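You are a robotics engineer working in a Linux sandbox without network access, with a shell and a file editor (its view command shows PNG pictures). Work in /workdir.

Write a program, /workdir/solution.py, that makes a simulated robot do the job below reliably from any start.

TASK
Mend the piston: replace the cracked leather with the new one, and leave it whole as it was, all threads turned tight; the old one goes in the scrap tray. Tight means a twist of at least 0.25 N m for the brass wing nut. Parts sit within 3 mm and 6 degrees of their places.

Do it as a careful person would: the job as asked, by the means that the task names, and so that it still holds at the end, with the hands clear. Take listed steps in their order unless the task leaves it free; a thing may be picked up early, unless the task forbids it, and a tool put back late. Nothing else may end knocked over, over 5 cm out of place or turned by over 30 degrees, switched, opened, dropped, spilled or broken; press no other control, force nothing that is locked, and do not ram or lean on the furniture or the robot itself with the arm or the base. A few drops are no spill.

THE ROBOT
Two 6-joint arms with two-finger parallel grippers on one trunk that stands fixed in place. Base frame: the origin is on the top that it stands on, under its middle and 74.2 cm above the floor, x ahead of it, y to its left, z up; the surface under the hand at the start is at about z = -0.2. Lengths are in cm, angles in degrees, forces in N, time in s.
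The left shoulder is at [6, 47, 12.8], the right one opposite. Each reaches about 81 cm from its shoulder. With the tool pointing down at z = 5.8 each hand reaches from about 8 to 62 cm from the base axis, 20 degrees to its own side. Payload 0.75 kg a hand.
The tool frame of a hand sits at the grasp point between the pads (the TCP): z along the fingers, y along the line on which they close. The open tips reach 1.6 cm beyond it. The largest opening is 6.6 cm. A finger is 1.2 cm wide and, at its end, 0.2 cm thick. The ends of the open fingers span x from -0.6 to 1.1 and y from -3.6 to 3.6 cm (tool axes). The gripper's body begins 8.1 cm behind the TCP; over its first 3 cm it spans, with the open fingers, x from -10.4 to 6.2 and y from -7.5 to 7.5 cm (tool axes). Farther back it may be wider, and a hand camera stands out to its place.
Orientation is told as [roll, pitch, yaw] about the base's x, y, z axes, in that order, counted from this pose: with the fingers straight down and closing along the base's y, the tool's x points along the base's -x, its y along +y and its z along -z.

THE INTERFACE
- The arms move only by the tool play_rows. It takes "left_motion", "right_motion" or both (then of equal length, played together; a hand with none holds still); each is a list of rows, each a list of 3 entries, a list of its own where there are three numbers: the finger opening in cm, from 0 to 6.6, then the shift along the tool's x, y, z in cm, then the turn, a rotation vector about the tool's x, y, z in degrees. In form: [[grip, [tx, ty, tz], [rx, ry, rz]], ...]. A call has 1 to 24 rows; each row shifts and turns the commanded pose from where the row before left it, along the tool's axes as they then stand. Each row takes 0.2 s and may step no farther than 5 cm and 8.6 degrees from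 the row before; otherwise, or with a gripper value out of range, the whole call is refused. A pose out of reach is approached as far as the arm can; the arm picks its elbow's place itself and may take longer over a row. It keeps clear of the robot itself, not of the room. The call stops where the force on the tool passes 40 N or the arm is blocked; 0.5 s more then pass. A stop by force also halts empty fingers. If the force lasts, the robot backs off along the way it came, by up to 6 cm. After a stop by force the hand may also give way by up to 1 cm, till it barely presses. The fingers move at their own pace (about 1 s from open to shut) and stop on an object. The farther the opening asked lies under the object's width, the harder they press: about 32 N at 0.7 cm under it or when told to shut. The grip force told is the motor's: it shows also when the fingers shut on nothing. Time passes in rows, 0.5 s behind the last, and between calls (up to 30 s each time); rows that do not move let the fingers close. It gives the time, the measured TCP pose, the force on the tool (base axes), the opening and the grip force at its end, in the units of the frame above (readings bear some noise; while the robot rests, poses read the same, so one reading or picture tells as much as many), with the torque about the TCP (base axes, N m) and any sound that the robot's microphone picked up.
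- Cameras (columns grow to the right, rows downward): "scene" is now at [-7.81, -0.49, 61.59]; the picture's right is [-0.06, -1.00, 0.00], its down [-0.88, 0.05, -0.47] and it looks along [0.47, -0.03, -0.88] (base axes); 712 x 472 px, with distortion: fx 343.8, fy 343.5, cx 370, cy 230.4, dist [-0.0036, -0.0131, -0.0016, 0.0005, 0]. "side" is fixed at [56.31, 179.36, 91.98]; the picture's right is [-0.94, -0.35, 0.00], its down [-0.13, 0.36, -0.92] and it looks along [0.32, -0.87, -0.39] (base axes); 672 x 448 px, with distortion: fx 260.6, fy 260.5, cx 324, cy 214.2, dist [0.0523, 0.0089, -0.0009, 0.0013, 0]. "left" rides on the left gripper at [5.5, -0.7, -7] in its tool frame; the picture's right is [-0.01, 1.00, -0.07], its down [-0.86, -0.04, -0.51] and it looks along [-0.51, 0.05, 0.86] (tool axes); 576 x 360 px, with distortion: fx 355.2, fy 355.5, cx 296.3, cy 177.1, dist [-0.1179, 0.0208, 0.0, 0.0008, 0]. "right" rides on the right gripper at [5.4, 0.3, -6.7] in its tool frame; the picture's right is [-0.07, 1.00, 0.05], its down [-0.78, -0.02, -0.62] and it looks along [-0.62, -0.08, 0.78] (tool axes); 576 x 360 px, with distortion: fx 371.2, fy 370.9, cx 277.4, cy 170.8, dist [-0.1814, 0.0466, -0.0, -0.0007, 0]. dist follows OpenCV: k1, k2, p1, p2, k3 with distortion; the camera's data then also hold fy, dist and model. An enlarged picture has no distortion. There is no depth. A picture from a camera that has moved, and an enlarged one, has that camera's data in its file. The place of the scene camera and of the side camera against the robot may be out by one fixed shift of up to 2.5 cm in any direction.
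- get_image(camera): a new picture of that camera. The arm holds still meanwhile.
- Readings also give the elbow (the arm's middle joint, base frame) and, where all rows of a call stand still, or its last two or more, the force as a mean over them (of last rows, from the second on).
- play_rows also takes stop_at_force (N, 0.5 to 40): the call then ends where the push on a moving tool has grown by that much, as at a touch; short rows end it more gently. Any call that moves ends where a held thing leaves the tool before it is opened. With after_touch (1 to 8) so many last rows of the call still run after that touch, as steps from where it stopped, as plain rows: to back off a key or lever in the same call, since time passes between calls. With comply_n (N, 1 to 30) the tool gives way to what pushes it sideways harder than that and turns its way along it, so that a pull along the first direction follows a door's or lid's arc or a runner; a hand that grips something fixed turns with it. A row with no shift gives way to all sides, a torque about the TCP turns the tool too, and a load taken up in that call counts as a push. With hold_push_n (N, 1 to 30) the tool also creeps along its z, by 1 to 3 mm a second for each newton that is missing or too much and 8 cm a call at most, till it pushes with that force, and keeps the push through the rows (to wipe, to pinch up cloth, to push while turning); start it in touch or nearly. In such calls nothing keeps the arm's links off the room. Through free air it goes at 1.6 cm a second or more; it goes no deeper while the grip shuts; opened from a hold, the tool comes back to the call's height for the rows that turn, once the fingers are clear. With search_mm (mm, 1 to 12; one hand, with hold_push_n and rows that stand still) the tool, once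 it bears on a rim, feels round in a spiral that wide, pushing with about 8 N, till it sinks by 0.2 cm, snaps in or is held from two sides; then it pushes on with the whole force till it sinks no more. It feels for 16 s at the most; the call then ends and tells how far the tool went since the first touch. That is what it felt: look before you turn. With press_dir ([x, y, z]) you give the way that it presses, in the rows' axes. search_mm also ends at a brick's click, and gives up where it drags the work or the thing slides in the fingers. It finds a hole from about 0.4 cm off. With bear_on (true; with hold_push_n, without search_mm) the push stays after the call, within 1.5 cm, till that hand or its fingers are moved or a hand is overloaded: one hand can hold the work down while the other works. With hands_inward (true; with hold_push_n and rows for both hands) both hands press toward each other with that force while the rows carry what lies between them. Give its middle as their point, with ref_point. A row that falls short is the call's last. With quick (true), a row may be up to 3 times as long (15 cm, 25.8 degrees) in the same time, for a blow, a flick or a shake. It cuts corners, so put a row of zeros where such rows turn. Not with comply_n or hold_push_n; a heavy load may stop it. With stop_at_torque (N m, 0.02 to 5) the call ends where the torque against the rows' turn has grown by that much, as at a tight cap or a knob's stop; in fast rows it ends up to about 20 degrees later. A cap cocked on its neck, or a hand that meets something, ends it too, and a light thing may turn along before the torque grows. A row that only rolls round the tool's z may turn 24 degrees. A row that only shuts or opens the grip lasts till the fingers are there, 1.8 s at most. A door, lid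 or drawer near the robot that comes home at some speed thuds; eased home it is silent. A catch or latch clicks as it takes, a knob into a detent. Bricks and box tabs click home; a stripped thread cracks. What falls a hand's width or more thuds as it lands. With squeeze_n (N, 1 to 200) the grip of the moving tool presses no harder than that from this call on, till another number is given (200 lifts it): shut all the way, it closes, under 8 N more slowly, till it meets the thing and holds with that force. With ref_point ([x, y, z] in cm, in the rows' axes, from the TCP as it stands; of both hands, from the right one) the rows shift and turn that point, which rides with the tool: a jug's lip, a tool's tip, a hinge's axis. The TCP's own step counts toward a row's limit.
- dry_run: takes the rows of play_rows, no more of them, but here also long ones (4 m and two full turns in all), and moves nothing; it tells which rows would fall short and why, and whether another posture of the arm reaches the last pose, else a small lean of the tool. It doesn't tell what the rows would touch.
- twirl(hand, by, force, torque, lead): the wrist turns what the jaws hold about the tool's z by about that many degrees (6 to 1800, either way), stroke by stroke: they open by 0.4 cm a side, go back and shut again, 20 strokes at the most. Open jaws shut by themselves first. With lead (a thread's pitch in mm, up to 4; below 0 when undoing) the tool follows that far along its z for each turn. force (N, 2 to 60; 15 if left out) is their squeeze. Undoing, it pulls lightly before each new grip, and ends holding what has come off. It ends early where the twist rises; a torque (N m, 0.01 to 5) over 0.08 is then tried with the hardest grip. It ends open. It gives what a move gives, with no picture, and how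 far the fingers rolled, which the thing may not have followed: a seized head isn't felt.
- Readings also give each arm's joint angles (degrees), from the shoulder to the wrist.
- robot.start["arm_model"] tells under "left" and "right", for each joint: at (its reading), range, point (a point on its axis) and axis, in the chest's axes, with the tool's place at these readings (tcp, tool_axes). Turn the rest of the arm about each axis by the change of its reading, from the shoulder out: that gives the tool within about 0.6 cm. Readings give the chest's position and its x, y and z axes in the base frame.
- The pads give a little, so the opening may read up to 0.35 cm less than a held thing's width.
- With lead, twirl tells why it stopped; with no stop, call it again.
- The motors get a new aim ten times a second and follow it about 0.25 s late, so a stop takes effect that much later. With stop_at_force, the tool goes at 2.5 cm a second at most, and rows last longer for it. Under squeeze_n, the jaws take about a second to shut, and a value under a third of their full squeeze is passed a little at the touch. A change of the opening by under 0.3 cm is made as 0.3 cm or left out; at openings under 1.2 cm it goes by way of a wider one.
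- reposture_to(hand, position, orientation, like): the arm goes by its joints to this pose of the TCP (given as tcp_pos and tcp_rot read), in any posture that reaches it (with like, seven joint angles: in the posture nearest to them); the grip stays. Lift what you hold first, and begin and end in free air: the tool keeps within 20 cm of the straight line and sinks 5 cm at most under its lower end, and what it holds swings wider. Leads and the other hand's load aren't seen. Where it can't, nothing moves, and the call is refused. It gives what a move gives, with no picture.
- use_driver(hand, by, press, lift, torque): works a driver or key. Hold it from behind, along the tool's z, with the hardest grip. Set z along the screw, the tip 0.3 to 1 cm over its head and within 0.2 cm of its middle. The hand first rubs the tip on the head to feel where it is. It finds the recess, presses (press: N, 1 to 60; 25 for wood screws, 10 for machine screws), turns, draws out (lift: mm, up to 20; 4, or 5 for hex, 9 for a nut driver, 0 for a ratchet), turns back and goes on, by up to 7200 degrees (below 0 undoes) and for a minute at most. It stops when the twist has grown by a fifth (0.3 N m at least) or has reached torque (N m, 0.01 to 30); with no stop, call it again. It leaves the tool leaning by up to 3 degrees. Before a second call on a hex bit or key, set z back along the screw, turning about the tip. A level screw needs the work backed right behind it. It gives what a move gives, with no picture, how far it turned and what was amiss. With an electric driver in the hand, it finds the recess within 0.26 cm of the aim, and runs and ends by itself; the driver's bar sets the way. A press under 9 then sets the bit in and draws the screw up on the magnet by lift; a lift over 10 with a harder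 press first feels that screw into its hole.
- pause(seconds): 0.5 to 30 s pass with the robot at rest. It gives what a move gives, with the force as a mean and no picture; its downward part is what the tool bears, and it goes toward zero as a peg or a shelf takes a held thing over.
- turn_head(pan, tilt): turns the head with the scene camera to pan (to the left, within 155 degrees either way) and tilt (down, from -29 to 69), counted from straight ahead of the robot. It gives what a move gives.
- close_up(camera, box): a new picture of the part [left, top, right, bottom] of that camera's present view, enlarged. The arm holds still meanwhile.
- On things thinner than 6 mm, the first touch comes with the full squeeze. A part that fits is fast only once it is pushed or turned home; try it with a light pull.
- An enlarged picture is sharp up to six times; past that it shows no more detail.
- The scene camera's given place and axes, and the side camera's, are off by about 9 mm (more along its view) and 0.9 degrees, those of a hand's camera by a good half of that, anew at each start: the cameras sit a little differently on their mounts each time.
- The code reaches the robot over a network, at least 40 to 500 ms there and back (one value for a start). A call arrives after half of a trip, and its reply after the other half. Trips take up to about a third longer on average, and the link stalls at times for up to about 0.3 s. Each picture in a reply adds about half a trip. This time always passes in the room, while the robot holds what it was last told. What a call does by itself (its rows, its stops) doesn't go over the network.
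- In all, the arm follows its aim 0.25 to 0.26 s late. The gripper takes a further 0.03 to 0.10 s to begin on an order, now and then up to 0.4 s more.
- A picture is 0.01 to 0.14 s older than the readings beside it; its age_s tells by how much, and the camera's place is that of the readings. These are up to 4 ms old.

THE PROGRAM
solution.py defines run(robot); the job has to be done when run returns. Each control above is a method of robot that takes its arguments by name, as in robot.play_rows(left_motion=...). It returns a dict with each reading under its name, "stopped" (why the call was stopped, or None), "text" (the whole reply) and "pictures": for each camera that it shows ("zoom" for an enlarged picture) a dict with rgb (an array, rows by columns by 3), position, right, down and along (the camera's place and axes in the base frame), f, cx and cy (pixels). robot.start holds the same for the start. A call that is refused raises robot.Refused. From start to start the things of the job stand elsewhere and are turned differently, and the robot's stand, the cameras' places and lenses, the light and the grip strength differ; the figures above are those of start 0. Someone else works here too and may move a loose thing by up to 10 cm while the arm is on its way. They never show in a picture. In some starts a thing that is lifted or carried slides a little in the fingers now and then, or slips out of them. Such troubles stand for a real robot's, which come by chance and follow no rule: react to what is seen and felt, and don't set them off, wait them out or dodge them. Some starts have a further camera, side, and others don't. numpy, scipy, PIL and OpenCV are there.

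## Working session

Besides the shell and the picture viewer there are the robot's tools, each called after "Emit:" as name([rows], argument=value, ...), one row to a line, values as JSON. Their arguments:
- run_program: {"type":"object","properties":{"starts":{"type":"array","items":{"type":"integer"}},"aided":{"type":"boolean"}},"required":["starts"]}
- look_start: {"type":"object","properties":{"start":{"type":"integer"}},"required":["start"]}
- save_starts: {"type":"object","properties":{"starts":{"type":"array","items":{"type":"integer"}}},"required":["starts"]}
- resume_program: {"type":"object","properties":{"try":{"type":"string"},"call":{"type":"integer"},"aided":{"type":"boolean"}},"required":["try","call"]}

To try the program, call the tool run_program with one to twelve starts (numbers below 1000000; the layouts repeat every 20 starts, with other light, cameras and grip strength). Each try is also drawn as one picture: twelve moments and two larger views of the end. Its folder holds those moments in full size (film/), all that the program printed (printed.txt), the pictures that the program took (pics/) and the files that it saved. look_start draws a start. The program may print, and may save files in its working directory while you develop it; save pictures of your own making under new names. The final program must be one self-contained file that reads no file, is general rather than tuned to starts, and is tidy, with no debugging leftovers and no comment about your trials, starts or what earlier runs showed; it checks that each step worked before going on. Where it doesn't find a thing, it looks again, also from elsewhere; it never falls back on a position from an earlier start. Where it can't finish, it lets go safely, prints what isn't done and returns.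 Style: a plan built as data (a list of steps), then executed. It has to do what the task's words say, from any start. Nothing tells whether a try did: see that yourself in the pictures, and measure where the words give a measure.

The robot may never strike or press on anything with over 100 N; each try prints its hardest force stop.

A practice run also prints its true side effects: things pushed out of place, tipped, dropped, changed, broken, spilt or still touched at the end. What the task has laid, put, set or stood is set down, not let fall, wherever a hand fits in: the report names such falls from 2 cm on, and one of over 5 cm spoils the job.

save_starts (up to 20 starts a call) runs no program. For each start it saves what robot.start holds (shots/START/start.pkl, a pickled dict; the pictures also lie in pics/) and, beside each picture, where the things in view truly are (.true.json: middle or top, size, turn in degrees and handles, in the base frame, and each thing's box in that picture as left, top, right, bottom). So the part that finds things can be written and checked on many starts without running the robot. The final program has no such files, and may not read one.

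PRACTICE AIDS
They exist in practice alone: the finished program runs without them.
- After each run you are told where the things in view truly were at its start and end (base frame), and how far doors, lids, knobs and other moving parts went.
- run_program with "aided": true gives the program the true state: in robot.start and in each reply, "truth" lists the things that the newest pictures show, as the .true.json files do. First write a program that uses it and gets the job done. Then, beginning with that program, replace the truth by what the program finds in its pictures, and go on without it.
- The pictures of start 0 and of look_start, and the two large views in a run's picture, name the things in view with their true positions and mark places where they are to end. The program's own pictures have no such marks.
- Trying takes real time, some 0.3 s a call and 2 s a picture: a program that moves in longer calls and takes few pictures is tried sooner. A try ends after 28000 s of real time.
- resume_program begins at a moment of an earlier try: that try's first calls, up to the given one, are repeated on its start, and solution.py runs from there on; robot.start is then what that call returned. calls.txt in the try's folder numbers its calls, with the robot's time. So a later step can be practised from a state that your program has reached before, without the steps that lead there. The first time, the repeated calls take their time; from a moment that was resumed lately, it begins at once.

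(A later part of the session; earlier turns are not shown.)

```bash
cd /workdir; python3 -c "
import json
for s in range(20):
    t=json.load(open(f'shots/{s}/pics/000_scene.true.json'))
    print('---',s)
    th = t if isinstance(t,list) else t.get('things',t)
    for o in th: print('  ',o)
"
```

```text
--- 0
   {'name': 'new leather', 'centre': [24.7, 15.8, 0.6], 'size': [5.6, 5.6, 1.6], 'yaw': -55.0, 'tilt': 0, 'foot_top_z': [-0.2, 1.4], 'box': [260, 212, 290, 239]}
   {'name': 'brass follower', 'centre': [16.9, 4.7, 8.9], 'size': [4.4, 4.2, 2.4], 'yaw': -94.0, 'tilt': 0, 'foot_top_z': [7.7, 10.1], 'box': [315, 237, 342, 254]}
   {'name': 'red rubber valve', 'centre': [16.9, 4.7, 10.7], 'size': [4.3, 4.1, 1.3], 'yaw': -94.0, 'tilt': 0, 'foot_top_z': [10.1, 11.4], 'box': [313, 231, 340, 249]}
   {'name': 'steel valve guard', 'centre': [16.9, 4.7, 12.1], 'size': [4.2, 4.0, 1.4], 'yaw': -94.0, 'tilt': 0, 'foot_top_z': [11.4, 12.8], 'box': [311, 218, 338, 244]}
   {'name': 'white spacer', 'centre': [16.9, 4.7, 13.3], 'size': [2.3, 2.2, 1.1], 'yaw': -94.0, 'tilt': 0, 'foot_top_z': [12.8, 13.8], 'box': [316, 226, 332, 236]}
   {'name': 'brass wing nut', 'centre': [16.9, 4.7, 15.1], 'size': [5.1, 2.1, 2.5], 'yaw': -94.0, 'tilt': 0, 'foot_top_z': [13.8, 16.3], 'box': [305, 217, 339, 232]}
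   {'name': 'cracked leather', 'centre': [16.9, 4.7, 8.1], 'size': [5.6, 5.6, 1.6], 'yaw': -94.0, 'tilt': 0, 'foot_top_z': [7.3, 8.9], 'box': [311, 229, 344, 258]}
   {'name': 'scrap tray', 'top': [17.1, -16.3, 0.3], 'size': [11.3, 9.9], 'yaw': -96.0}
   {'name': 'piston leaflet', 'centre': [40.8, -3.9, 13.5], 'size': [43.4, 19.9, 27.4], 'yaw': -89.0, 'tilt': 0, 'foot_top_z': [-0.2, 27.2], 'box': [230, 19, 498, 203]}
   {'name': 'scrap tray', 'centre': [17.1, -16.3, 1.3], 'size': [12.7, 11.3, 2.9], 'yaw': -96.0, 'tilt': 0, 'foot_top_z': [-0.2, 2.8], 'box': [410, 220, 483, 282]}
--- 1
   {'name': 'new leather', 'centre': [44.2, 0.8, 0.8], 'size': [6.1, 6.1, 1.7], 'yaw': 174.0, 'tilt': 0, 'foot_top_z': [-0.1, 1.6], 'box': [356, 124, 382, 145]}
   {'name': 'brass follower', 'centre': [31.6, 0.1, 9.7], 'size': [4.8, 4.5, 2.6], 'yaw': -92.0, 'tilt': 0, 'foot_top_z': [8.4, 11.0], 'box': [359, 155, 385, 172]}
   {'name': 'red rubber valve', 'centre': [31.6, 0.1, 11.6], 'size': [4.6, 4.4, 1.4], 'yaw': -92.0, 'tilt': 0, 'foot_top_z': [11.0, 12.3], 'box': [360, 149, 386, 163]}
   {'name': 'steel valve guard', 'centre': [31.6, 0.1, 13.1], 'size': [4.5, 4.3, 1.5], 'yaw': -92.0, 'tilt': 0, 'foot_top_z': [12.3, 13.8], 'box': [361, 136, 386, 156]}
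   {'name': 'white spacer', 'centre': [31.6, 0.1, 14.4], 'size': [2.5, 2.3, 1.2], 'yaw': -92.0, 'tilt': 0, 'foot_top_z': [13.8, 15.0], 'box': [366, 140, 381, 148]}
   {'name': 'brass wing nut', 'centre': [31.6, 0.1, 16.4], 'size': [5.5, 2.3, 2.7], 'yaw': -92.0, 'tilt': 0, 'foot_top_z': [15.0, 17.7], 'box': [358, 125, 392, 144]}
   {'name': 'cracked leather', 'centre': [31.6, 0.1, 8.8], 'size': [6.1, 6.1, 1.7], 'yaw': -92.0, 'tilt': 0, 'foot_top_z': [8.0, 9.7], 'box': [356, 151, 388, 175]}
   {'name': 'scrap tray', 'top': [30.3, -24.1, 0.3], 'size': [12.0, 10.2], 'yaw': -93.0}
   {'name': 'scrap tray', 'centre': [30.3, -24.1, 1.4], 'size': [13.4, 11.6, 2.9], 'yaw': -93.0, 'tilt': 0, 'foot_top_z': [-0.1, 2.9], 'box': [454, 166, 526, 226]}
--- 2
   {'name': 'new leather', 'centre': [23.1, 16.7, 0.1], 'size': [5.3, 5.3, 1.5], 'yaw': 23.0, 'tilt': 0, 'foot_top_z': [-0.6, 0.9], 'box': [240, 303, 267, 330]}
   {'name': 'brass follower', 'centre': [28.2, 5.5, 7.9], 'size': [4.2, 3.9, 2.2], 'yaw': -95.0, 'tilt': 0, 'foot_top_z': [6.8, 9.0], 'box': [294, 268, 316, 282]}
   {'name': 'red rubber valve', 'centre': [28.2, 5.5, 9.6], 'size': [4.0, 3.8, 1.2], 'yaw': -95.0, 'tilt': 0, 'foot_top_z': [9.0, 10.2], 'box': [293, 262, 314, 277]}
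   {'name': 'steel valve guard', 'centre': [28.2, 5.5, 10.9], 'size': [3.9, 3.7, 1.3], 'yaw': -95.0, 'tilt': 0, 'foot_top_z': [10.2, 11.5], 'box': [291, 252, 312, 271]}
   {'name': 'white spacer', 'centre': [28.2, 5.5, 12.0], 'size': [2.2, 2.0, 1.0], 'yaw': -95.0, 'tilt': 0, 'foot_top_z': [11.5, 12.5], 'box': [295, 258, 308, 265]}
   {'name': 'brass wing nut', 'centre': [28.2, 5.5, 13.7], 'size': [4.8, 2.0, 2.3], 'yaw': -95.0, 'tilt': 0, 'foot_top_z': [12.5, 14.9], 'box': [287, 249, 313, 262]}
   {'name': 'cracked leather', 'centre': [28.2, 5.5, 7.1], 'size': [5.3, 5.3, 1.5], 'yaw': -95.0, 'tilt': 0, 'foot_top_z': [6.4, 7.9], 'box': [291, 260, 318, 285]}
   {'name': 'scrap tray', 'top': [27.2, -14.9, -0.2], 'size': [12.5, 9.1], 'yaw': -99.0}
   {'name': 'scrap tray', 'centre': [27.2, -14.9, 0.8], 'size': [14.0, 10.4, 2.8], 'yaw': -99.0, 'tilt': 0, 'foot_top_z': [-0.6, 2.1], 'box': [371, 258, 440, 309]}
   {'name': 'piston leaflet', 'centre': [48.0, 12.9, 11.8], 'size': [39.5, 18.1, 24.9], 'yaw': -97.0, 'tilt': 0, 'foot_top_z': [-0.6, 24.3], 'box': [163, 124, 357, 252]}
--- 3
   {'name': 'new leather', 'centre': [9.0, -9.3, 0.7], 'size': [5.5, 5.5, 1.6], 'yaw': -129.0, 'tilt': 0, 'foot_top_z': [-0.1, 1.5], 'box': [397, 264, 423, 290]}
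   {'name': 'brass follower', 'centre': [20.5, 0.6, 8.8], 'size': [4.3, 4.1, 2.3], 'yaw': -92.0, 'tilt': 0, 'foot_top_z': [7.6, 10.0], 'box': [368, 201, 389, 215]}
   {'name': 'red rubber valve', 'centre': [20.5, 0.6, 10.6], 'size': [4.2, 4.0, 1.3], 'yaw': -92.0, 'tilt': 0, 'foot_top_z': [10.0, 11.2], 'box': [369, 196, 390, 209]}
   {'name': 'steel valve guard', 'centre': [20.5, 0.6, 11.9], 'size': [4.1, 3.9, 1.4], 'yaw': -92.0, 'tilt': 0, 'foot_top_z': [11.2, 12.6], 'box': [370, 188, 392, 205]}
   {'name': 'white spacer', 'centre': [20.5, 0.6, 13.1], 'size': [2.2, 2.1, 1.1], 'yaw': -92.0, 'tilt': 0, 'foot_top_z': [12.6, 13.7], 'box': [375, 191, 388, 199]}
   {'name': 'brass wing nut', 'centre': [20.5, 0.6, 14.9], 'size': [5.0, 2.1, 2.4], 'yaw': -92.0, 'tilt': 0, 'foot_top_z': [13.7, 16.1], 'box': [370, 180, 397, 196]}
   {'name': 'cracked leather', 'centre': [20.5, 0.6, 8.0], 'size': [5.5, 5.5, 1.6], 'yaw': -92.0, 'tilt': 0, 'foot_top_z': [7.2, 8.8], 'box': [366, 195, 392, 217]}
   {'name': 'scrap tray', 'top': [20.8, -19.2, 0.3], 'size': [10.8, 9.4], 'yaw': -91.0}
   {'name': 'scrap tray', 'centre': [20.8, -19.2, 1.4], 'size': [12.1, 10.7, 3.0], 'yaw': -91.0, 'tilt': 0, 'foot_top_z': [-0.1, 2.9], 'box': [431, 208, 492, 265]}
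   {'name': 'piston leaflet', 'centre': [46.2, -0.8, 12.3], 'size': [39.2, 18.0, 24.7], 'yaw': -110.0, 'tilt': 0, 'foot_top_z': [-0.1, 24.6], 'box': [317, -1, 531, 197]}
--- 4
   {'name': 'new leather', 'centre': [33.3, 20.5, 0.3], 'size': [5.8, 5.8, 1.6], 'yaw': 4.0, 'tilt': 0, 'foot_top_z': [-0.5, 1.2], 'box': [214, 225, 243, 252]}
   {'name': 'brass follower', 'centre': [28.3, 2.9, 8.8], 'size': [4.5, 4.3, 2.4], 'yaw': -96.0, 'tilt': 0, 'foot_top_z': [7.6, 10.0], 'box': [300, 230, 325, 246]}
   {'name': 'red rubber valve', 'centre': [28.3, 2.9, 10.7], 'size': [4.4, 4.2, 1.3], 'yaw': -96.0, 'tilt': 0, 'foot_top_z': [10.0, 11.4], 'box': [299, 224, 324, 239]}
   {'name': 'steel valve guard', 'centre': [28.3, 2.9, 12.1], 'size': [4.3, 4.1, 1.4], 'yaw': -96.0, 'tilt': 0, 'foot_top_z': [11.4, 12.8], 'box': [298, 214, 324, 233]}
   {'name': 'white spacer', 'centre': [28.3, 2.9, 13.3], 'size': [2.3, 2.2, 1.1], 'yaw': -96.0, 'tilt': 0, 'foot_top_z': [12.8, 13.9], 'box': [303, 216, 318, 225]}
   {'name': 'brass wing nut', 'centre': [28.3, 2.9, 15.2], 'size': [5.2, 2.1, 2.6], 'yaw': -96.0, 'tilt': 0, 'foot_top_z': [13.9, 16.5], 'box': [293, 205, 325, 221]}
   {'name': 'cracked leather', 'centre': [28.3, 2.9, 8.0], 'size': [5.8, 5.8, 1.6], 'yaw': -96.0, 'tilt': 0, 'foot_top_z': [7.2, 8.8], 'box': [297, 223, 329, 250]}
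   {'name': 'scrap tray', 'top': [26.6, -16.7, -0.1], 'size': [10.8, 9.6], 'yaw': -96.0}
   {'name': 'piston leaflet', 'centre': [46.4, -0.9, 11.9], 'size': [39.1, 17.9, 24.7], 'yaw': -100.0, 'tilt': 0, 'foot_top_z': [-0.5, 24.2], 'box': [222, 72, 434, 226]}
   {'name': 'scrap tray', 'centre': [26.6, -16.7, 0.9], 'size': [12.1, 11.0, 2.8], 'yaw': -96.0, 'tilt': 0, 'foot_top_z': [-0.5, 2.3], 'box': [383, 228, 450, 283]}
--- 5
   {'name': 'new leather', 'centre': [17.7, -1.2, 0.8], 'size': [5.8, 5.8, 1.7], 'yaw': 180.0, 'tilt': 0, 'foot_top_z': [0.0, 1.6], 'box': [249, 239, 287, 276]}
   {'name': 'brass follower', 'centre': [25.1, -2.0, 9.4], 'size': [4.6, 4.4, 2.5], 'yaw': -93.0, 'tilt': 0, 'foot_top_z': [8.1, 10.6], 'box': [228, 185, 259, 209]}
   {'name': 'red rubber valve', 'centre': [25.1, -2.0, 11.3], 'size': [4.4, 4.2, 1.3], 'yaw': -93.0, 'tilt': 0, 'foot_top_z': [10.6, 12.0], 'box': [224, 179, 255, 203]}
   {'name': 'steel valve guard', 'centre': [25.1, -2.0, 12.7], 'size': [4.3, 4.1, 1.4], 'yaw': -93.0, 'tilt': 0, 'foot_top_z': [12.0, 13.4], 'box': [218, 168, 250, 196]}
   {'name': 'white spacer', 'centre': [25.1, -2.0, 14.0], 'size': [2.4, 2.3, 1.1], 'yaw': -93.0, 'tilt': 0, 'foot_top_z': [13.4, 14.5], 'box': [223, 173, 242, 187]}
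   {'name': 'brass wing nut', 'centre': [25.1, -2.0, 15.8], 'size': [5.3, 2.2, 2.6], 'yaw': -93.0, 'tilt': 0, 'foot_top_z': [14.5, 17.1], 'box': [208, 157, 246, 182]}
   {'name': 'cracked leather', 'centre': [25.1, -2.0, 8.6], 'size': [5.8, 5.8, 1.7], 'yaw': -93.0, 'tilt': 0, 'foot_top_z': [7.7, 9.4], 'box': [222, 178, 263, 215]}
   {'name': 'scrap tray', 'top': [26.1, -22.2, 0.4], 'size': [12.2, 9.2], 'yaw': -101.0}
   {'name': 'scrap tray', 'centre': [26.1, -22.2, 1.3], 'size': [13.7, 10.6, 2.6], 'yaw': -101.0, 'tilt': 0, 'foot_top_z': [0.0, 2.6], 'box': [316, 128, 405, 200]}
--- 6
   {'name': 'new leather', 'centre': [37.6, -0.3, 0.3], 'size': [5.9, 5.9, 1.7], 'yaw': -121.0, 'tilt': 0, 'foot_top_z': [-0.5, 1.2], 'box': [410, 194, 435, 218]}
   {'name': 'brass follower', 'centre': [24.9, -4.7, 9.1], 'size': [4.7, 4.4, 2.5], 'yaw': -95.0, 'tilt': 0, 'foot_top_z': [7.8, 10.3], 'box': [429, 233, 454, 252]}
   {'name': 'red rubber valve', 'centre': [24.9, -4.7, 11.0], 'size': [4.5, 4.3, 1.4], 'yaw': -95.0, 'tilt': 0, 'foot_top_z': [10.3, 11.7], 'box': [431, 227, 457, 245]}
   {'name': 'steel valve guard', 'centre': [24.9, -4.7, 12.4], 'size': [4.4, 4.2, 1.5], 'yaw': -95.0, 'tilt': 0, 'foot_top_z': [11.7, 13.1], 'box': [434, 218, 459, 239]}
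   {'name': 'white spacer', 'centre': [24.9, -4.7, 13.7], 'size': [2.4, 2.3, 1.2], 'yaw': -95.0, 'tilt': 0, 'foot_top_z': [13.1, 14.3], 'box': [440, 221, 455, 232]}
   {'name': 'brass wing nut', 'centre': [24.9, -4.7, 15.6], 'size': [5.4, 2.2, 2.6], 'yaw': -95.0, 'tilt': 0, 'foot_top_z': [14.3, 16.9], 'box': [435, 210, 467, 228]}
   {'name': 'cracked leather', 'centre': [24.9, -4.7, 8.2], 'size': [5.9, 5.9, 1.7], 'yaw': -95.0, 'tilt': 0, 'foot_top_z': [7.4, 9.1], 'box': [426, 226, 458, 254]}
   {'name': 'scrap tray', 'top': [14.0, 3.7, -0.1], 'size': [11.5, 8.9], 'yaw': 175.0}
   {'name': 'scrap tray', 'centre': [14.0, 3.7, 0.9], 'size': [12.9, 10.2, 2.7], 'yaw': 175.0, 'tilt': 0, 'foot_top_z': [-0.5, 2.3], 'box': [352, 261, 419, 337]}
   {'name': 'piston leaflet', 'centre': [52.9, -17.2, 13.8], 'size': [45.2, 20.7, 28.6], 'yaw': -94.0, 'tilt': 0, 'foot_top_z': [-0.5, 28.1], 'box': [399, 21, 695, 225]}
--- 7
   {'name': 'new leather', 'centre': [8.9, 11.0, 0.0], 'size': [5.4, 5.4, 1.5], 'yaw': -85.0, 'tilt': 0, 'foot_top_z': [-0.8, 0.7], 'box': [337, 280, 359, 304]}
   {'name': 'brass follower', 'centre': [24.1, 3.1, 7.8], 'size': [4.2, 4.0, 2.3], 'yaw': -92.0, 'tilt': 0, 'foot_top_z': [6.7, 9.0], 'box': [396, 230, 414, 243]}
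   {'name': 'red rubber valve', 'centre': [24.1, 3.1, 9.6], 'size': [4.1, 3.9, 1.2], 'yaw': -92.0, 'tilt': 0, 'foot_top_z': [9.0, 10.2], 'box': [397, 226, 416, 239]}
   {'name': 'steel valve guard', 'centre': [24.1, 3.1, 10.8], 'size': [4.0, 3.8, 1.3], 'yaw': -92.0, 'tilt': 0, 'foot_top_z': [10.2, 11.5], 'box': [398, 218, 418, 234]}
   {'name': 'white spacer', 'centre': [24.1, 3.1, 12.0], 'size': [2.2, 2.1, 1.0], 'yaw': -92.0, 'tilt': 0, 'foot_top_z': [11.5, 12.6], 'box': [403, 220, 413, 229]}
   {'name': 'brass wing nut', 'centre': [24.1, 3.1, 13.7], 'size': [4.8, 2.0, 2.4], 'yaw': -92.0, 'tilt': 0, 'foot_top_z': [12.5, 14.9], 'box': [399, 212, 422, 226]}
   {'name': 'cracked leather', 'centre': [24.1, 3.1, 7.1], 'size': [5.4, 5.4, 1.5], 'yaw': -92.0, 'tilt': 0, 'foot_top_z': [6.3, 7.8], 'box': [393, 226, 417, 246]}
   {'name': 'scrap tray', 'top': [23.9, -17.0, -0.4], 'size': [11.9, 9.0], 'yaw': -89.0}
   {'name': 'piston leaflet', 'centre': [45.5, 9.8, 11.9], 'size': [40.1, 18.4, 25.3], 'yaw': -77.0, 'tilt': 0, 'foot_top_z': [-0.8, 24.5], 'box': [325, 82, 508, 216]}
   {'name': 'scrap tray', 'centre': [23.9, -17.0, 0.6], 'size': [13.4, 10.3, 2.8], 'yaw': -89.0, 'tilt': 0, 'foot_top_z': [-0.8, 2.0], 'box': [449, 248, 515, 305]}
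--- 8
   {'name': 'new leather', 'centre': [14.6, -3.2, 0.4], 'size': [6.1, 6.1, 1.7], 'yaw': 137.0, 'tilt': 0, 'foot_top_z': [-0.4, 1.3], 'box': [295, 215, 326, 245]}
   {'name': 'brass follower', 'centre': [26.7, 2.9, 9.3], 'size': [4.8, 4.5, 2.6], 'yaw': -92.0, 'tilt': 0, 'foot_top_z': [8.0, 10.6], 'box': [239, 164, 265, 183]}
   {'name': 'red rubber valve', 'centre': [26.7, 2.9, 11.3], 'size': [4.6, 4.4, 1.4], 'yaw': -92.0, 'tilt': 0, 'foot_top_z': [10.6, 12.0], 'box': [235, 158, 260, 177]}
   {'name': 'steel valve guard', 'centre': [26.7, 2.9, 12.7], 'size': [4.5, 4.3, 1.5], 'yaw': -92.0, 'tilt': 0, 'foot_top_z': [12.0, 13.5], 'box': [230, 148, 256, 172]}
   {'name': 'white spacer', 'centre': [26.7, 2.9, 14.1], 'size': [2.5, 2.3, 1.2], 'yaw': -92.0, 'tilt': 0, 'foot_top_z': [13.5, 14.7], 'box': [233, 152, 249, 164]}
   {'name': 'brass wing nut', 'centre': [26.7, 2.9, 16.0], 'size': [5.5, 2.3, 2.7], 'yaw': -92.0, 'tilt': 0, 'foot_top_z': [14.7, 17.3], 'box': [219, 139, 252, 160]}
   {'name': 'cracked leather', 'centre': [26.7, 2.9, 8.5], 'size': [6.1, 6.1, 1.7], 'yaw': -92.0, 'tilt': 0, 'foot_top_z': [7.6, 9.3], 'box': [234, 157, 268, 188]}
   {'name': 'scrap tray', 'top': [26.1, -20.8, 0.0], 'size': [11.7, 9.6], 'yaw': -94.0}
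   {'name': 'piston leaflet', 'centre': [44.6, 10.2, 12.2], 'size': [40.1, 18.4, 25.4], 'yaw': -87.0, 'tilt': 0, 'foot_top_z': [-0.4, 24.9], 'box': [9, -11, 308, 211]}
   {'name': 'scrap tray', 'centre': [26.1, -20.8, 1.0], 'size': [13.1, 11.0, 2.9], 'yaw': -94.0, 'tilt': 0, 'foot_top_z': [-0.4, 2.5], 'box': [332, 125, 402, 185]}
--- 9
   {'name': 'new leather', 'centre': [26.2, 18.2, 0.7], 'size': [5.5, 5.5, 1.6], 'yaw': -103.0, 'tilt': 0, 'foot_top_z': [-0.1, 1.5], 'box': [288, 176, 317, 204]}
   {'name': 'brass follower', 'centre': [25.3, -0.9, 8.8], 'size': [4.3, 4.1, 2.3], 'yaw': -84.0, 'tilt': 0, 'foot_top_z': [7.6, 10.0], 'box': [392, 180, 419, 196]}
   {'name': 'red rubber valve', 'centre': [25.3, -0.9, 10.6], 'size': [4.2, 4.0, 1.3], 'yaw': -84.0, 'tilt': 0, 'foot_top_z': [10.0, 11.2], 'box': [394, 174, 420, 189]}
   {'name': 'steel valve guard', 'centre': [25.3, -0.9, 11.9], 'size': [4.1, 3.9, 1.4], 'yaw': -84.0, 'tilt': 0, 'foot_top_z': [11.2, 12.6], 'box': [395, 164, 420, 183]}
   {'name': 'white spacer', 'centre': [25.3, -0.9, 13.1], 'size': [2.2, 2.1, 1.1], 'yaw': -84.0, 'tilt': 0, 'foot_top_z': [12.6, 13.7], 'box': [401, 165, 415, 176]}
   {'name': 'brass wing nut', 'centre': [25.3, -0.9, 14.9], 'size': [5.0, 2.0, 2.4], 'yaw': -84.0, 'tilt': 0, 'foot_top_z': [13.6, 16.1], 'box': [393, 155, 426, 171]}
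   {'name': 'cracked leather', 'centre': [25.3, -0.9, 8.0], 'size': [5.5, 5.5, 1.6], 'yaw': -84.0, 'tilt': 0, 'foot_top_z': [7.2, 8.8], 'box': [390, 172, 422, 200]}
< truncated lines 106-115 >
...oot_top_z': [13.7, 16.3], 'box': [254, 163, 289, 181]}
   {'name': 'cracked leather', 'centre': [30.6, 6.0, 7.8], 'size': [5.8, 5.8, 1.7], 'yaw': -94.0, 'tilt': 0, 'foot_top_z': [7.0, 8.6], 'box': [262, 183, 298, 214]}
   {'name': 'scrap tray', 'top': [29.4, -17.0, -0.4], 'size': [11.3, 9.1], 'yaw': -84.0}
   {'name': 'scrap tray', 'centre': [29.4, -17.0, 0.6], 'size': [12.6, 10.4, 2.8], 'yaw': -84.0, 'tilt': 0, 'foot_top_z': [-0.8, 2.0], 'box': [373, 176, 453, 240]}
   {'name': 'piston leaflet', 'centre': [50.7, 14.9, 12.4], 'size': [41.8, 19.2, 26.4], 'yaw': -105.0, 'tilt': 0, 'foot_top_z': [-0.8, 25.6], 'box': [79, 3, 344, 194]}
--- 11
   {'name': 'new leather', 'centre': [11.5, 11.5, 0.1], 'size': [6.1, 6.1, 1.7], 'yaw': -171.0, 'tilt': 0, 'foot_top_z': [-0.8, 1.0], 'box': [216, 306, 256, 344]}
   {'name': 'brass follower', 'centre': [18.1, -6.0, 9.0], 'size': [4.8, 4.5, 2.6], 'yaw': -96.0, 'tilt': 0, 'foot_top_z': [7.7, 10.3], 'box': [282, 214, 312, 236]}
   {'name': 'red rubber valve', 'centre': [18.1, -6.0, 11.0], 'size': [4.6, 4.4, 1.4], 'yaw': -96.0, 'tilt': 0, 'foot_top_z': [10.3, 11.7], 'box': [280, 208, 310, 230]}
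   {'name': 'steel valve guard', 'centre': [18.1, -6.0, 12.4], 'size': [4.5, 4.3, 1.5], 'yaw': -96.0, 'tilt': 0, 'foot_top_z': [11.7, 13.2], 'box': [275, 198, 307, 225]}
   {'name': 'white spacer', 'centre': [18.1, -6.0, 13.8], 'size': [2.5, 2.3, 1.2], 'yaw': -96.0, 'tilt': 0, 'foot_top_z': [13.2, 14.4], 'box': [281, 201, 298, 215]}
   {'name': 'brass wing nut', 'centre': [18.1, -6.0, 15.7], 'size': [5.5, 2.3, 2.7], 'yaw': -96.0, 'tilt': 0, 'foot_top_z': [14.4, 17.0], 'box': [266, 187, 303, 212]}
   {'name': 'cracked leather', 'centre': [18.1, -6.0, 8.1], 'size': [6.1, 6.1, 1.7], 'yaw': -96.0, 'tilt': 0, 'foot_top_z': [7.3, 9.0], 'box': [278, 206, 316, 241]}
   {'name': 'scrap tray', 'top': [16.2, -29.3, -0.4], 'size': [10.9, 8.9], 'yaw': -109.0}
   {'name': 'scrap tray', 'centre': [16.2, -29.3, 0.5], 'size': [12.2, 10.2, 2.6], 'yaw': -109.0, 'tilt': 0, 'foot_top_z': [-0.8, 1.9], 'box': [380, 156, 455, 217]}
   {'name': 'piston leaflet', 'centre': [38.7, 0.7, 11.7], 'size': [39.6, 18.2, 25.0], 'yaw': -98.0, 'tilt': 0, 'foot_top_z': [-0.8, 24.3], 'box': [1, 11, 336, 261]}
--- 12
   {'name': 'new leather', 'centre': [18.1, -12.4, -0.1], 'size': [6.0, 6.0, 1.7], 'yaw': 129.0, 'tilt': 0, 'foot_top_z': [-0.9, 0.7], 'box': [302, 265, 329, 292]}
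   {'name': 'brass follower', 'centre': [25.9, -1.7, 8.6], 'size': [4.7, 4.4, 2.5], 'yaw': -83.0, 'tilt': 0, 'foot_top_z': [7.4, 9.9], 'box': [238, 244, 261, 261]}
   {'name': 'red rubber valve', 'centre': [25.9, -1.7, 10.6], 'size': [4.5, 4.3, 1.4], 'yaw': -83.0, 'tilt': 0, 'foot_top_z': [9.9, 11.2], 'box': [235, 239, 258, 256]}
   {'name': 'steel valve guard', 'centre': [25.9, -1.7, 12.0], 'size': [4.4, 4.2, 1.5], 'yaw': -83.0, 'tilt': 0, 'foot_top_z': [11.2, 12.7], 'box': [231, 230, 256, 251]}
   {'name': 'white spacer', 'centre': [25.9, -1.7, 13.3], 'size': [2.4, 2.3, 1.2], 'yaw': -83.0, 'tilt': 0, 'foot_top_z': [12.7, 13.9], 'box': [236, 233, 250, 244]}
   {'name': 'brass wing nut', 'centre': [25.9, -1.7, 15.2], 'size': [5.4, 2.2, 2.6], 'yaw': -83.0, 'tilt': 0, 'foot_top_z': [13.9, 16.5], 'box': [224, 221, 252, 241]}
   {'name': 'cracked leather', 'centre': [25.9, -1.7, 7.8], 'size': [6.0, 6.0, 1.7], 'yaw': -83.0, 'tilt': 0, 'foot_top_z': [6.9, 8.6], 'box': [234, 238, 264, 265]}
   {'name': 'scrap tray', 'top': [27.4, -24.9, -0.5], 'size': [11.2, 9.4], 'yaw': -73.0}
   {'name': 'scrap tray', 'centre': [27.4, -24.9, 0.5], 'size': [12.5, 10.7, 2.8], 'yaw': -73.0, 'tilt': 0, 'foot_top_z': [-0.9, 1.9], 'box': [315, 197, 380, 255]}
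   {'name': 'piston leaflet', 'centre': [52.4, -5.0, 13.4], 'size': [45.5, 20.9, 28.7], 'yaw': -89.0, 'tilt': 0, 'foot_top_z': [-0.9, 27.8], 'box': [70, 41, 332, 246]}
--- 13
   {'name': 'new leather', 'centre': [23.3, 0.2, 0.5], 'size': [5.8, 5.8, 1.6], 'yaw': -141.0, 'tilt': 0, 'foot_top_z': [-0.3, 1.3], 'box': [328, 212, 360, 242]}
   {'name': 'brass follower', 'centre': [18.8, 8.3, 8.9], 'size': [4.5, 4.3, 2.4], 'yaw': -85.0, 'tilt': 0, 'foot_top_z': [7.7, 10.2], 'box': [277, 228, 307, 249]}
   {'name': 'red rubber valve', 'centre': [18.8, 8.3, 10.8], 'size': [4.4, 4.2, 1.3], 'yaw': -85.0, 'tilt': 0, 'foot_top_z': [10.2, 11.5], 'box': [275, 222, 304, 244]}
   {'name': 'steel valve guard', 'centre': [18.8, 8.3, 12.2], 'size': [4.3, 4.1, 1.4], 'yaw': -85.0, 'tilt': 0, 'foot_top_z': [11.5, 12.9], 'box': [271, 209, 301, 238]}
   {'name': 'white spacer', 'centre': [18.8, 8.3, 13.5], 'size': [2.3, 2.2, 1.1], 'yaw': -85.0, 'tilt': 0, 'foot_top_z': [12.9, 14.0], 'box': [276, 217, 293, 229]}
   {'name': 'brass wing nut', 'centre': [18.8, 8.3, 15.3], 'size': [5.2, 2.1, 2.6], 'yaw': -85.0, 'tilt': 0, 'foot_top_z': [14.0, 16.6], 'box': [262, 206, 300, 225]}
   {'name': 'cracked leather', 'centre': [18.8, 8.3, 8.1], 'size': [5.8, 5.8, 1.6], 'yaw': -85.0, 'tilt': 0, 'foot_top_z': [7.3, 8.9], 'box': [273, 219, 311, 254]}
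   {'name': 'scrap tray', 'top': [22.8, -12.8, 0.1], 'size': [10.9, 9.8], 'yaw': -95.0}
   {'name': 'scrap tray', 'centre': [22.8, -12.8, 1.1], 'size': [12.2, 11.3, 2.9], 'yaw': -95.0, 'tilt': 0, 'foot_top_z': [-0.3, 2.6], 'box': [381, 189, 453, 251]}
   {'name': 'piston leaflet', 'centre': [47.0, -0.1, 13.5], 'size': [43.9, 20.1, 27.8], 'yaw': -72.0, 'tilt': 0, 'foot_top_z': [-0.3, 27.4], 'box': [160, -27, 450, 203]}
--- 14
   {'name': 'new leather', 'centre': [12.9, 17.6, 0.7], 'size': [6.1, 6.1, 1.7], 'yaw': 142.0, 'tilt': 0, 'foot_top_z': [-0.2, 1.6], 'box': [248, 270, 283, 305]}
   {'name': 'brass follower', 'centre': [27.5, 3.0, 9.7], 'size': [4.8, 4.6, 2.6], 'yaw': -91.0, 'tilt': 0, 'foot_top_z': [8.4, 10.9], 'box': [342, 196, 369, 213]}
   {'name': 'red rubber valve', 'centre': [27.5, 3.0, 11.6], 'size': [4.6, 4.4, 1.4], 'yaw': -91.0, 'tilt': 0, 'foot_top_z': [10.9, 12.4], 'box': [342, 189, 370, 204]}
   {'name': 'steel valve guard', 'centre': [27.5, 3.0, 13.1], 'size': [4.5, 4.3, 1.5], 'yaw': -91.0, 'tilt': 0, 'foot_top_z': [12.3, 13.9], 'box': [343, 177, 370, 197]}
   {'name': 'white spacer', 'centre': [27.5, 3.0, 14.5], 'size': [2.5, 2.4, 1.2], 'yaw': -91.0, 'tilt': 0, 'foot_top_z': [13.9, 15.0], 'box': [349, 180, 364, 189]}
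   {'name': 'brass wing nut', 'centre': [27.5, 3.0, 16.4], 'size': [5.5, 2.3, 2.7], 'yaw': -91.0, 'tilt': 0, 'foot_top_z': [15.0, 17.7], 'box': [339, 166, 374, 185]}
   {'name': 'cracked leather', 'centre': [27.5, 3.0, 8.8], 'size': [6.1, 6.1, 1.7], 'yaw': -91.0, 'tilt': 0, 'foot_top_z': [7.9, 9.7], 'box': [338, 189, 373, 216]}
   {'name': 'scrap tray', 'top': [28.3, -17.1, 0.2], 'size': [11.0, 9.1], 'yaw': -80.0}
   {'name': 'scrap tray', 'centre': [28.3, -17.1, 1.3], 'size': [12.3, 10.4, 2.9], 'yaw': -80.0, 'tilt': 0, 'foot_top_z': [-0.2, 2.7], 'box': [422, 197, 498, 254]}
   {'name': 'piston leaflet', 'centre': [53.9, -4.3, 12.4], 'size': [39.8, 18.3, 25.2], 'yaw': -91.0, 'tilt': 0, 'foot_top_z': [-0.2, 25.0], 'box': [302, 3, 506, 166]}
--- 15
   {'name': 'new leather', 'centre': [11.6, 23.3, 0.3], 'size': [5.3, 5.3, 1.5], 'yaw': -178.0, 'tilt': 0, 'foot_top_z': [-0.4, 1.1], 'box': [223, 310, 256, 343]}
   {'name': 'brass follower', 'centre': [29.4, 5.1, 8.1], 'size': [4.2, 4.0, 2.3], 'yaw': -83.0, 'tilt': 0, 'foot_top_z': [7.0, 9.3], 'box': [364, 239, 390, 255]}
   {'name': 'red rubber valve', 'centre': [29.4, 5.1, 9.9], 'size': [4.0, 3.8, 1.2], 'yaw': -83.0, 'tilt': 0, 'foot_top_z': [9.3, 10.5], 'box': [366, 232, 391, 248]}
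   {'name': 'steel valve guard', 'centre': [29.4, 5.1, 11.1], 'size': [3.9, 3.8, 1.3], 'yaw': -83.0, 'tilt': 0, 'foot_top_z': [10.5, 11.8], 'box': [367, 222, 393, 242]}
   {'name': 'white spacer', 'centre': [29.4, 5.1, 12.3], 'size': [2.2, 2.1, 1.0], 'yaw': -83.0, 'tilt': 0, 'foot_top_z': [11.8, 12.8], 'box': [373, 223, 388, 233]}
   {'name': 'brass wing nut', 'centre': [29.4, 5.1, 14.0], 'size': [4.8, 2.0, 2.3], 'yaw': -83.0, 'tilt': 0, 'foot_top_z': [12.8, 15.2], 'box': [366, 212, 398, 230]}
   {'name': 'cracked leather', 'centre': [29.4, 5.1, 7.4], 'size': [5.3, 5.3, 1.5], 'yaw': -83.0, 'tilt': 0, 'foot_top_z': [6.6, 8.1], 'box': [361, 232, 394, 258]}
   {'name': 'scrap tray', 'top': [32.8, -16.9, 0.0], 'size': [11.6, 10.0], 'yaw': -85.0}
   {'name': 'scrap tray', 'centre': [32.8, -16.9, 1.1], 'size': [13.0, 11.4, 3.0], 'yaw': -85.0, 'tilt': 0, 'foot_top_z': [-0.4, 2.6], 'box': [460, 242, 540, 316]}
   {'name': 'piston leaflet', 'centre': [56.0, 3.5, 13.0], 'size': [42.5, 19.5, 26.9], 'yaw': -73.0, 'tilt': 0, 'foot_top_z': [-0.4, 26.5], 'box': [306, 36, 546, 203]}
--- 16
   {'name': 'new leather', 'centre': [34.3, -2.2, 0.6], 'size': [5.4, 5.4, 1.5], 'yaw': 25.0, 'tilt': 0, 'foot_top_z': [-0.1, 1.4], 'box': [309, 193, 332, 214]}
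   {'name': 'brass follower', 'centre': [24.4, 8.4, 8.5], 'size': [4.2, 4.0, 2.3], 'yaw': -85.0, 'tilt': 0, 'foot_top_z': [7.4, 9.7], 'box': [263, 225, 285, 240]}
   {'name': 'red rubber valve', 'centre': [24.4, 8.4, 10.3], 'size': [4.1, 3.9, 1.2], 'yaw': -85.0, 'tilt': 0, 'foot_top_z': [9.7, 10.9], 'box': [262, 221, 282, 236]}
   {'name': 'steel valve guard', 'centre': [24.4, 8.4, 11.6], 'size': [4.0, 3.8, 1.3], 'yaw': -85.0, 'tilt': 0, 'foot_top_z': [10.9, 12.2], 'box': [259, 214, 280, 232]}
   {'name': 'white spacer', 'centre': [24.4, 8.4, 12.7], 'size': [2.2, 2.1, 1.0], 'yaw': -85.0, 'tilt': 0, 'foot_top_z': [12.2, 13.3], 'box': [262, 217, 274, 225]}
   {'name': 'brass wing nut', 'centre': [24.4, 8.4, 14.5], 'size': [4.9, 2.0, 2.4], 'yaw': -85.0, 'tilt': 0, 'foot_top_z': [13.3, 15.7], 'box': [252, 207, 279, 222]}
   {'name': 'cracked leather', 'centre': [24.4, 8.4, 7.8], 'size': [5.4, 5.4, 1.5], 'yaw': -85.0, 'tilt': 0, 'foot_top_z': [7.0, 8.5], 'box': [260, 220, 287, 244]}
   {'name': 'scrap tray', 'top': [27.8, -12.1, 0.2], 'size': [12.1, 9.3], 'yaw': -67.0}
   {'name': 'scrap tray', 'centre': [27.8, -12.1, 1.2], 'size': [13.5, 10.6, 2.7], 'yaw': -67.0, 'tilt': 0, 'foot_top_z': [-0.1, 2.6], 'box': [332, 187, 403, 248]}
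   {'name': 'piston leaflet', 'centre': [52.0, 2.7, 13.9], 'size': [44.5, 20.4, 28.1], 'yaw': -89.0, 'tilt': 0, 'foot_top_z': [-0.1, 27.9], 'box': [151, 23, 382, 202]}
--- 17
   {'name': 'new leather', 'centre': [11.1, 20.7, -0.2], 'size': [5.7, 5.7, 1.6], 'yaw': -5.0, 'tilt': 0, 'foot_top_z': [-1.0, 0.6], 'box': [209, 284, 243, 317]}
   {'name': 'brass follower', 'centre': [17.7, 3.2, 8.1], 'size': [4.4, 4.2, 2.4], 'yaw': -89.0, 'tilt': 0, 'foot_top_z': [6.9, 9.3], 'box': [310, 242, 338, 259]}
   {'name': 'red rubber valve', 'centre': [17.7, 3.2, 10.0], 'size': [4.3, 4.1, 1.3], 'yaw': -89.0, 'tilt': 0, 'foot_top_z': [9.3, 10.6], 'box': [310, 236, 337, 253]}
   {'name': 'steel valve guard', 'centre': [17.7, 3.2, 11.3], 'size': [4.2, 4.0, 1.4], 'yaw': -89.0, 'tilt': 0, 'foot_top_z': [10.6, 12.0], 'box': [309, 221, 337, 248]}
   {'name': 'white spacer', 'centre': [17.7, 3.2, 12.6], 'size': [2.3, 2.2, 1.1], 'yaw': -89.0, 'tilt': 0, 'foot_top_z': [12.0, 13.1], 'box': [314, 231, 330, 240]}
   {'name': 'brass wing nut', 'centre': [17.7, 3.2, 14.4], 'size': [5.1, 2.1, 2.5], 'yaw': -89.0, 'tilt': 0, 'foot_top_z': [13.1, 15.6], 'box': [303, 220, 338, 237]}
   {'name': 'cracked leather', 'centre': [17.7, 3.2, 7.3], 'size': [5.7, 5.7, 1.6], 'yaw': -89.0, 'tilt': 0, 'foot_top_z': [6.5, 8.1], 'box': [307, 233, 342, 263]}
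   {'name': 'scrap tray', 'top': [17.6, -21.0, -0.6], 'size': [12.0, 9.4], 'yaw': -99.0}
   {'name': 'piston leaflet', 'centre': [38.5, 5.0, 13.0], 'size': [44.2, 20.3, 27.9], 'yaw': -95.0, 'tilt': 0, 'foot_top_z': [-1.0, 27.0], 'box': [162, 22, 460, 221]}
   {'name': 'scrap tray', 'centre': [17.6, -21.0, 0.4], 'size': [13.4, 10.8, 2.7], 'yaw': -99.0, 'tilt': 0, 'foot_top_z': [-1.0, 1.7], 'box': [422, 227, 502, 295]}
--- 18
   {'name': 'new leather', 'centre': [19.4, 18.1, 0.4], 'size': [5.3, 5.3, 1.5], 'yaw': 140.0, 'tilt': 0, 'foot_top_z': [-0.3, 1.1], 'box': [233, 216, 263, 244]}
   {'name': 'brass follower', 'centre': [18.8, 3.4, 8.1], 'size': [4.1, 3.9, 2.2], 'yaw': -85.0, 'tilt': 0, 'foot_top_z': [7.0, 9.2], 'box': [314, 210, 339, 225]}
   {'name': 'red rubber valve', 'centre': [18.8, 3.4, 9.8], 'size': [4.0, 3.8, 1.2], 'yaw': -85.0, 'tilt': 0, 'foot_top_z': [9.2, 10.4], 'box': [314, 204, 338, 220]}
   {'name': 'steel valve guard', 'centre': [18.8, 3.4, 11.1], 'size': [3.9, 3.7, 1.3], 'yaw': -85.0, 'tilt': 0, 'foot_top_z': [10.4, 11.7], 'box': [313, 192, 338, 214]}
   {'name': 'white spacer', 'centre': [18.8, 3.4, 12.2], 'size': [2.1, 2.0, 1.0], 'yaw': -85.0, 'tilt': 0, 'foot_top_z': [11.7, 12.7], 'box': [318, 197, 332, 207]}
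   {'name': 'brass wing nut', 'centre': [18.8, 3.4, 13.9], 'size': [4.7, 1.9, 2.3], 'yaw': -85.0, 'tilt': 0, 'foot_top_z': [12.7, 15.0], 'box': [308, 187, 340, 203]}
   {'name': 'cracked leather', 'centre': [18.8, 3.4, 7.4], 'size': [5.3, 5.3, 1.5], 'yaw': -85.0, 'tilt': 0, 'foot_top_z': [6.6, 8.1], 'box': [310, 202, 343, 229]}
   {'name': 'scrap tray', 'top': [21.7, -17.1, 0.1], 'size': [12.2, 9.9], 'yaw': -97.0}
   {'name': 'piston leaflet', 'centre': [40.1, 6.2, 12.3], 'size': [39.9, 18.3, 25.2], 'yaw': -80.0, 'tilt': 0, 'foot_top_z': [-0.3, 24.9], 'box': [162, 5, 422, 193]}
   {'name': 'scrap tray', 'centre': [21.7, -17.1, 1.2], 'size': [13.7, 11.4, 3.0], 'yaw': -97.0, 'tilt': 0, 'foot_top_z': [-0.3, 2.7], 'box': [401, 179, 480, 245]}
--- 19
   {'name': 'new leather', 'centre': [15.6, 26.5, 0.1], 'size': [5.3, 5.3, 1.5], 'yaw': 50.0, 'tilt': 0, 'foot_top_z': [-0.7, 0.8], 'box': [213, 298, 242, 326]}
   {'name': 'brass follower', 'centre': [15.8, -2.3, 7.9], 'size': [4.2, 4.0, 2.3], 'yaw': -83.0, 'tilt': 0, 'foot_top_z': [6.7, 9.0], 'box': [364, 302, 388, 317]}
   {'name': 'red rubber valve', 'centre': [15.8, -2.3, 9.6], 'size': [4.0, 3.8, 1.2], 'yaw': -83.0, 'tilt': 0, 'foot_top_z': [9.0, 10.2], 'box': [365, 299, 388, 313]}
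   {'name': 'steel valve guard', 'centre': [15.8, -2.3, 10.9], 'size': [4.0, 3.8, 1.3], 'yaw': -83.0, 'tilt': 0, 'foot_top_z': [10.2, 11.5], 'box': [365, 285, 389, 308]}
   {'name': 'white spacer', 'centre': [15.8, -2.3, 12.0], 'size': [2.2, 2.1, 1.0], 'yaw': -83.0, 'tilt': 0, 'foot_top_z': [11.5, 12.6], 'box': [371, 294, 385, 302]}
   {'name': 'brass wing nut', 'centre': [15.8, -2.3, 13.7], 'size': [4.8, 2.0, 2.4], 'yaw': -83.0, 'tilt': 0, 'foot_top_z': [12.6, 14.9], 'box': [363, 285, 394, 299]}
   {'name': 'cracked leather', 'centre': [15.8, -2.3, 7.1], 'size': [5.3, 5.3, 1.5], 'yaw': -83.0, 'tilt': 0, 'foot_top_z': [6.4, 7.9], 'box': [361, 294, 391, 321]}
   {'name': 'scrap tray', 'top': [19.2, -22.7, -0.3], 'size': [11.4, 9.8], 'yaw': -85.0}
   {'name': 'piston leaflet', 'centre': [41.0, 0.2, 13.4], 'size': [44.4, 20.4, 28.1], 'yaw': -69.0, 'tilt': 0, 'foot_top_z': [-0.7, 27.4], 'box': [241, 75, 475, 279]}
   {'name': 'scrap tray', 'centre': [19.2, -22.7, 0.7], 'size': [12.7, 11.3, 2.7], 'yaw': -85.0, 'tilt': 0, 'foot_top_z': [-0.7, 2.0], 'box': [441, 277, 518, 337]}
```

```bash
cd /workdir; mkdir -p tmp; cat > tmp/mont.py <<'E'
import sys
from PIL import Image, ImageDraw
def mont(files,out,cols,scale=1.0,labels=None):
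    ims=[Image.open(f).convert('RGB') if isinstance(f,str) else Image.fromarray(f) for f in files]
    w=int(max(i.width for i in ims)*scale);h=int(max(i.height for i in ims)*scale)
    rows=(len(ims)+cols-1)//cols
    M=Image.new('RGB',(w*cols,h*rows))
    for k,i in enumerate(ims):
        i=i.resize((int(i.width*scale),int(i.height*scale)),Image.LANCZOS)
        if labels: ImageDraw.Draw(i).text((3,3),str(labels[k]),fill=(255,255,0))
        M.paste(i,((k%cols)*w,(k//cols)*h))
    M.save(out)
if __name__=='__main__':
    mont(sys.argv[4:],sys.argv[1],int(sys.argv[2]),float(sys.argv[3]),[f.split('/')[-1] for f in sys.argv[4:]])
E
python3 -c "
import sys; sys.path.insert(0,'tmp')
from mont import mont
mont([f'shots/{s}/pics/000_scene.png' for s in range(0,9)],'tmp/a.jpg',3,0.9,list(range(9)))
mont([f'shots/{s}/pics/000_scene.png' for s in range(9,20)],'tmp/b.jpg',3,0.85,list(range(9,20)))
import pickle,json
for s in range(20):
    d=pickle.load(open(f'shots/{s}/start.pkl','rb'))
    t={o['name']:o for o in json.load(open(f'shots/{s}/pics/000_scene.true.json'))['things']}
    print(s,list(d['pictures']),d['left_tcp_pos'],d['right_tcp_pos'],d['pictures']['scene']['position'],d['pictures']['scene']['f'],d['pictures']['left']['f'],d['pictures']['right']['f'],d['head pan, tilt'], d['pictures']['scene']['rgb'].shape[:2],d['pictures']['left']['rgb'].shape[:2])
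"
```

```text
0 ['scene', 'right', 'left', 'side'] [30.05, 18.78, 31.4] [27.15, -10.49, 31.3] [-7.81 -0.49 61.59] 343.8 355.2 371.2 [-3.5, 62.0] (472, 712) (360, 576)
1 ['scene', 'right', 'left', 'side'] [30.01, 46.96, 32.53] [29.46, -19.74, 32.72] [-8.25  0.61 61.26] 343.0 354.1 388.2 [4.4, 64.4] (472, 712) (360, 576)
2 ['scene', 'right', 'left', 'side'] [26.01, 12.95, 29.92] [27.12, -10.43, 29.83] [-6.11 -1.1  63.3 ] 326.7 331.9 331.6 [-6.3, 51.2] (472, 712) (360, 576)
3 ['scene', 'right', 'left', 'side'] [29.99, 46.98, 32.56] [31.08, -28.09, 31.24] [-9.12  1.49 60.75] 288.3 326.7 342.7 [12.2, 68.3] (472, 712) (360, 576)
4 ['scene', 'right', 'left', 'side'] [26.56, 11.76, 31.54] [28.03, -7.55, 31.45] [-6.95 -0.7  62.37] 352.4 354.8 360.6 [-4.5, 56.8] (472, 712) (360, 576)
5 ['scene', 'right', 'left', 'side'] [30.03, 47.03, 32.62] [30.3, -28.92, 32.24] [-9.36 -3.56 61.08] 399.4 307.4 381.4 [-28.2, 65.7] (472, 712) (360, 576)
6 ['scene', 'right', 'left', 'side'] [27.22, 10.19, 31.87] [25.51, -13.97, 31.97] [-7.71  1.89 61.84] 313.1 341.5 369.9 [12.8, 60.3] (472, 712) (360, 576)
7 ['scene', 'right', 'left', 'side'] [27.16, 10.36, 31.89] [26.43, -11.95, 29.91] [-8.16  3.11 61.78] 274.5 332.6 295.2 [21.6, 60.7] (472, 712) (360, 576)
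8 ['scene', 'right', 'left', 'side'] [27.93, 8.24, 32.36] [29.9, -19.0, 35.05] [-9.65 -2.84 60.7 ] 308.5 345.0 336.4 [-24.1, 68.8] (472, 712) (360, 576)
9 ['scene', 'right', 'left', 'side'] [27.0, 10.72, 31.13] [25.81, -13.34, 31.12] [-8.47  0.96 61.12] 367.4 385.4 333.6 [7.2, 65.4] (472, 712) (360, 576)
10 ['scene', 'right', 'left', 'side'] [27.5, 9.44, 31.34] [26.88, -10.94, 31.28] [-7.69 -1.33 61.76] 386.6 364.2 332.2 [-9.1, 60.8] (472, 712) (360, 576)
11 ['scene', 'right', 'left', 'side'] [30.01, 47.02, 32.57] [29.88, -33.22, 32.13] [-10.26  -3.94  60.7 ] 340.1 349.6 349.8 [-34.4, 68.8] (472, 712) (360, 576)
12 ['scene', 'right', 'left', 'side'] [30.1, 47.03, 35.34] [29.22, -30.04, 35.72] [-8.19 -3.6  61.93] 299.7 356.1 330.9 [-24.8, 59.7] (472, 712) (360, 576)
13 ['scene', 'right', 'left', 'side'] [30.33, 18.37, 31.6] [26.72, -11.33, 31.47] [-8.14 -0.92 61.36] 371.8 357.8 334.8 [-6.7, 63.6] (472, 712) (360, 576)
14 ['scene', 'right', 'left', 'side'] [26.78, 11.36, 32.77] [27.84, -8.3, 32.67] [-7.68  0.69 61.71] 359.0 368.2 320.0 [4.7, 61.2] (472, 712) (360, 576)
15 ['scene', 'right', 'left', 'side'] [28.71, 20.86, 30.22] [27.44, -9.57, 30.12] [-7.15  2.82 62.58] 388.0 358.8 329.1 [17.7, 55.6] (472, 712) (360, 576)
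16 ['scene', 'right', 'left', 'side'] [27.07, 10.6, 30.56] [26.4, -12.12, 30.65] [-7.86 -1.85 61.71] 303.9 370.5 315.0 [-12.8, 61.2] (472, 712) (360, 576)
17 ['scene', 'right', 'left', 'side'] [29.74, 19.34, 30.63] [28.29, -6.55, 30.52] [-8.22 -0.3  61.26] 358.0 370.3 308.1 [-2.2, 64.3] (472, 712) (360, 576)
18 ['scene', 'right', 'left', 'side'] [30.02, 18.95, 30.12] [28.07, -7.51, 29.93] [-8.37 -0.33 61.15] 352.2 325.5 321.6 [-2.5, 65.2] (472, 712) (360, 576)
19 ['scene', 'right', 'left', 'side'] [26.12, 12.67, 29.85] [26.16, -12.5, 29.96] [-7.14  0.35 62.17] 323.4 356.8 308.9 [2.2, 58.1] (472, 712) (360, 576)
```

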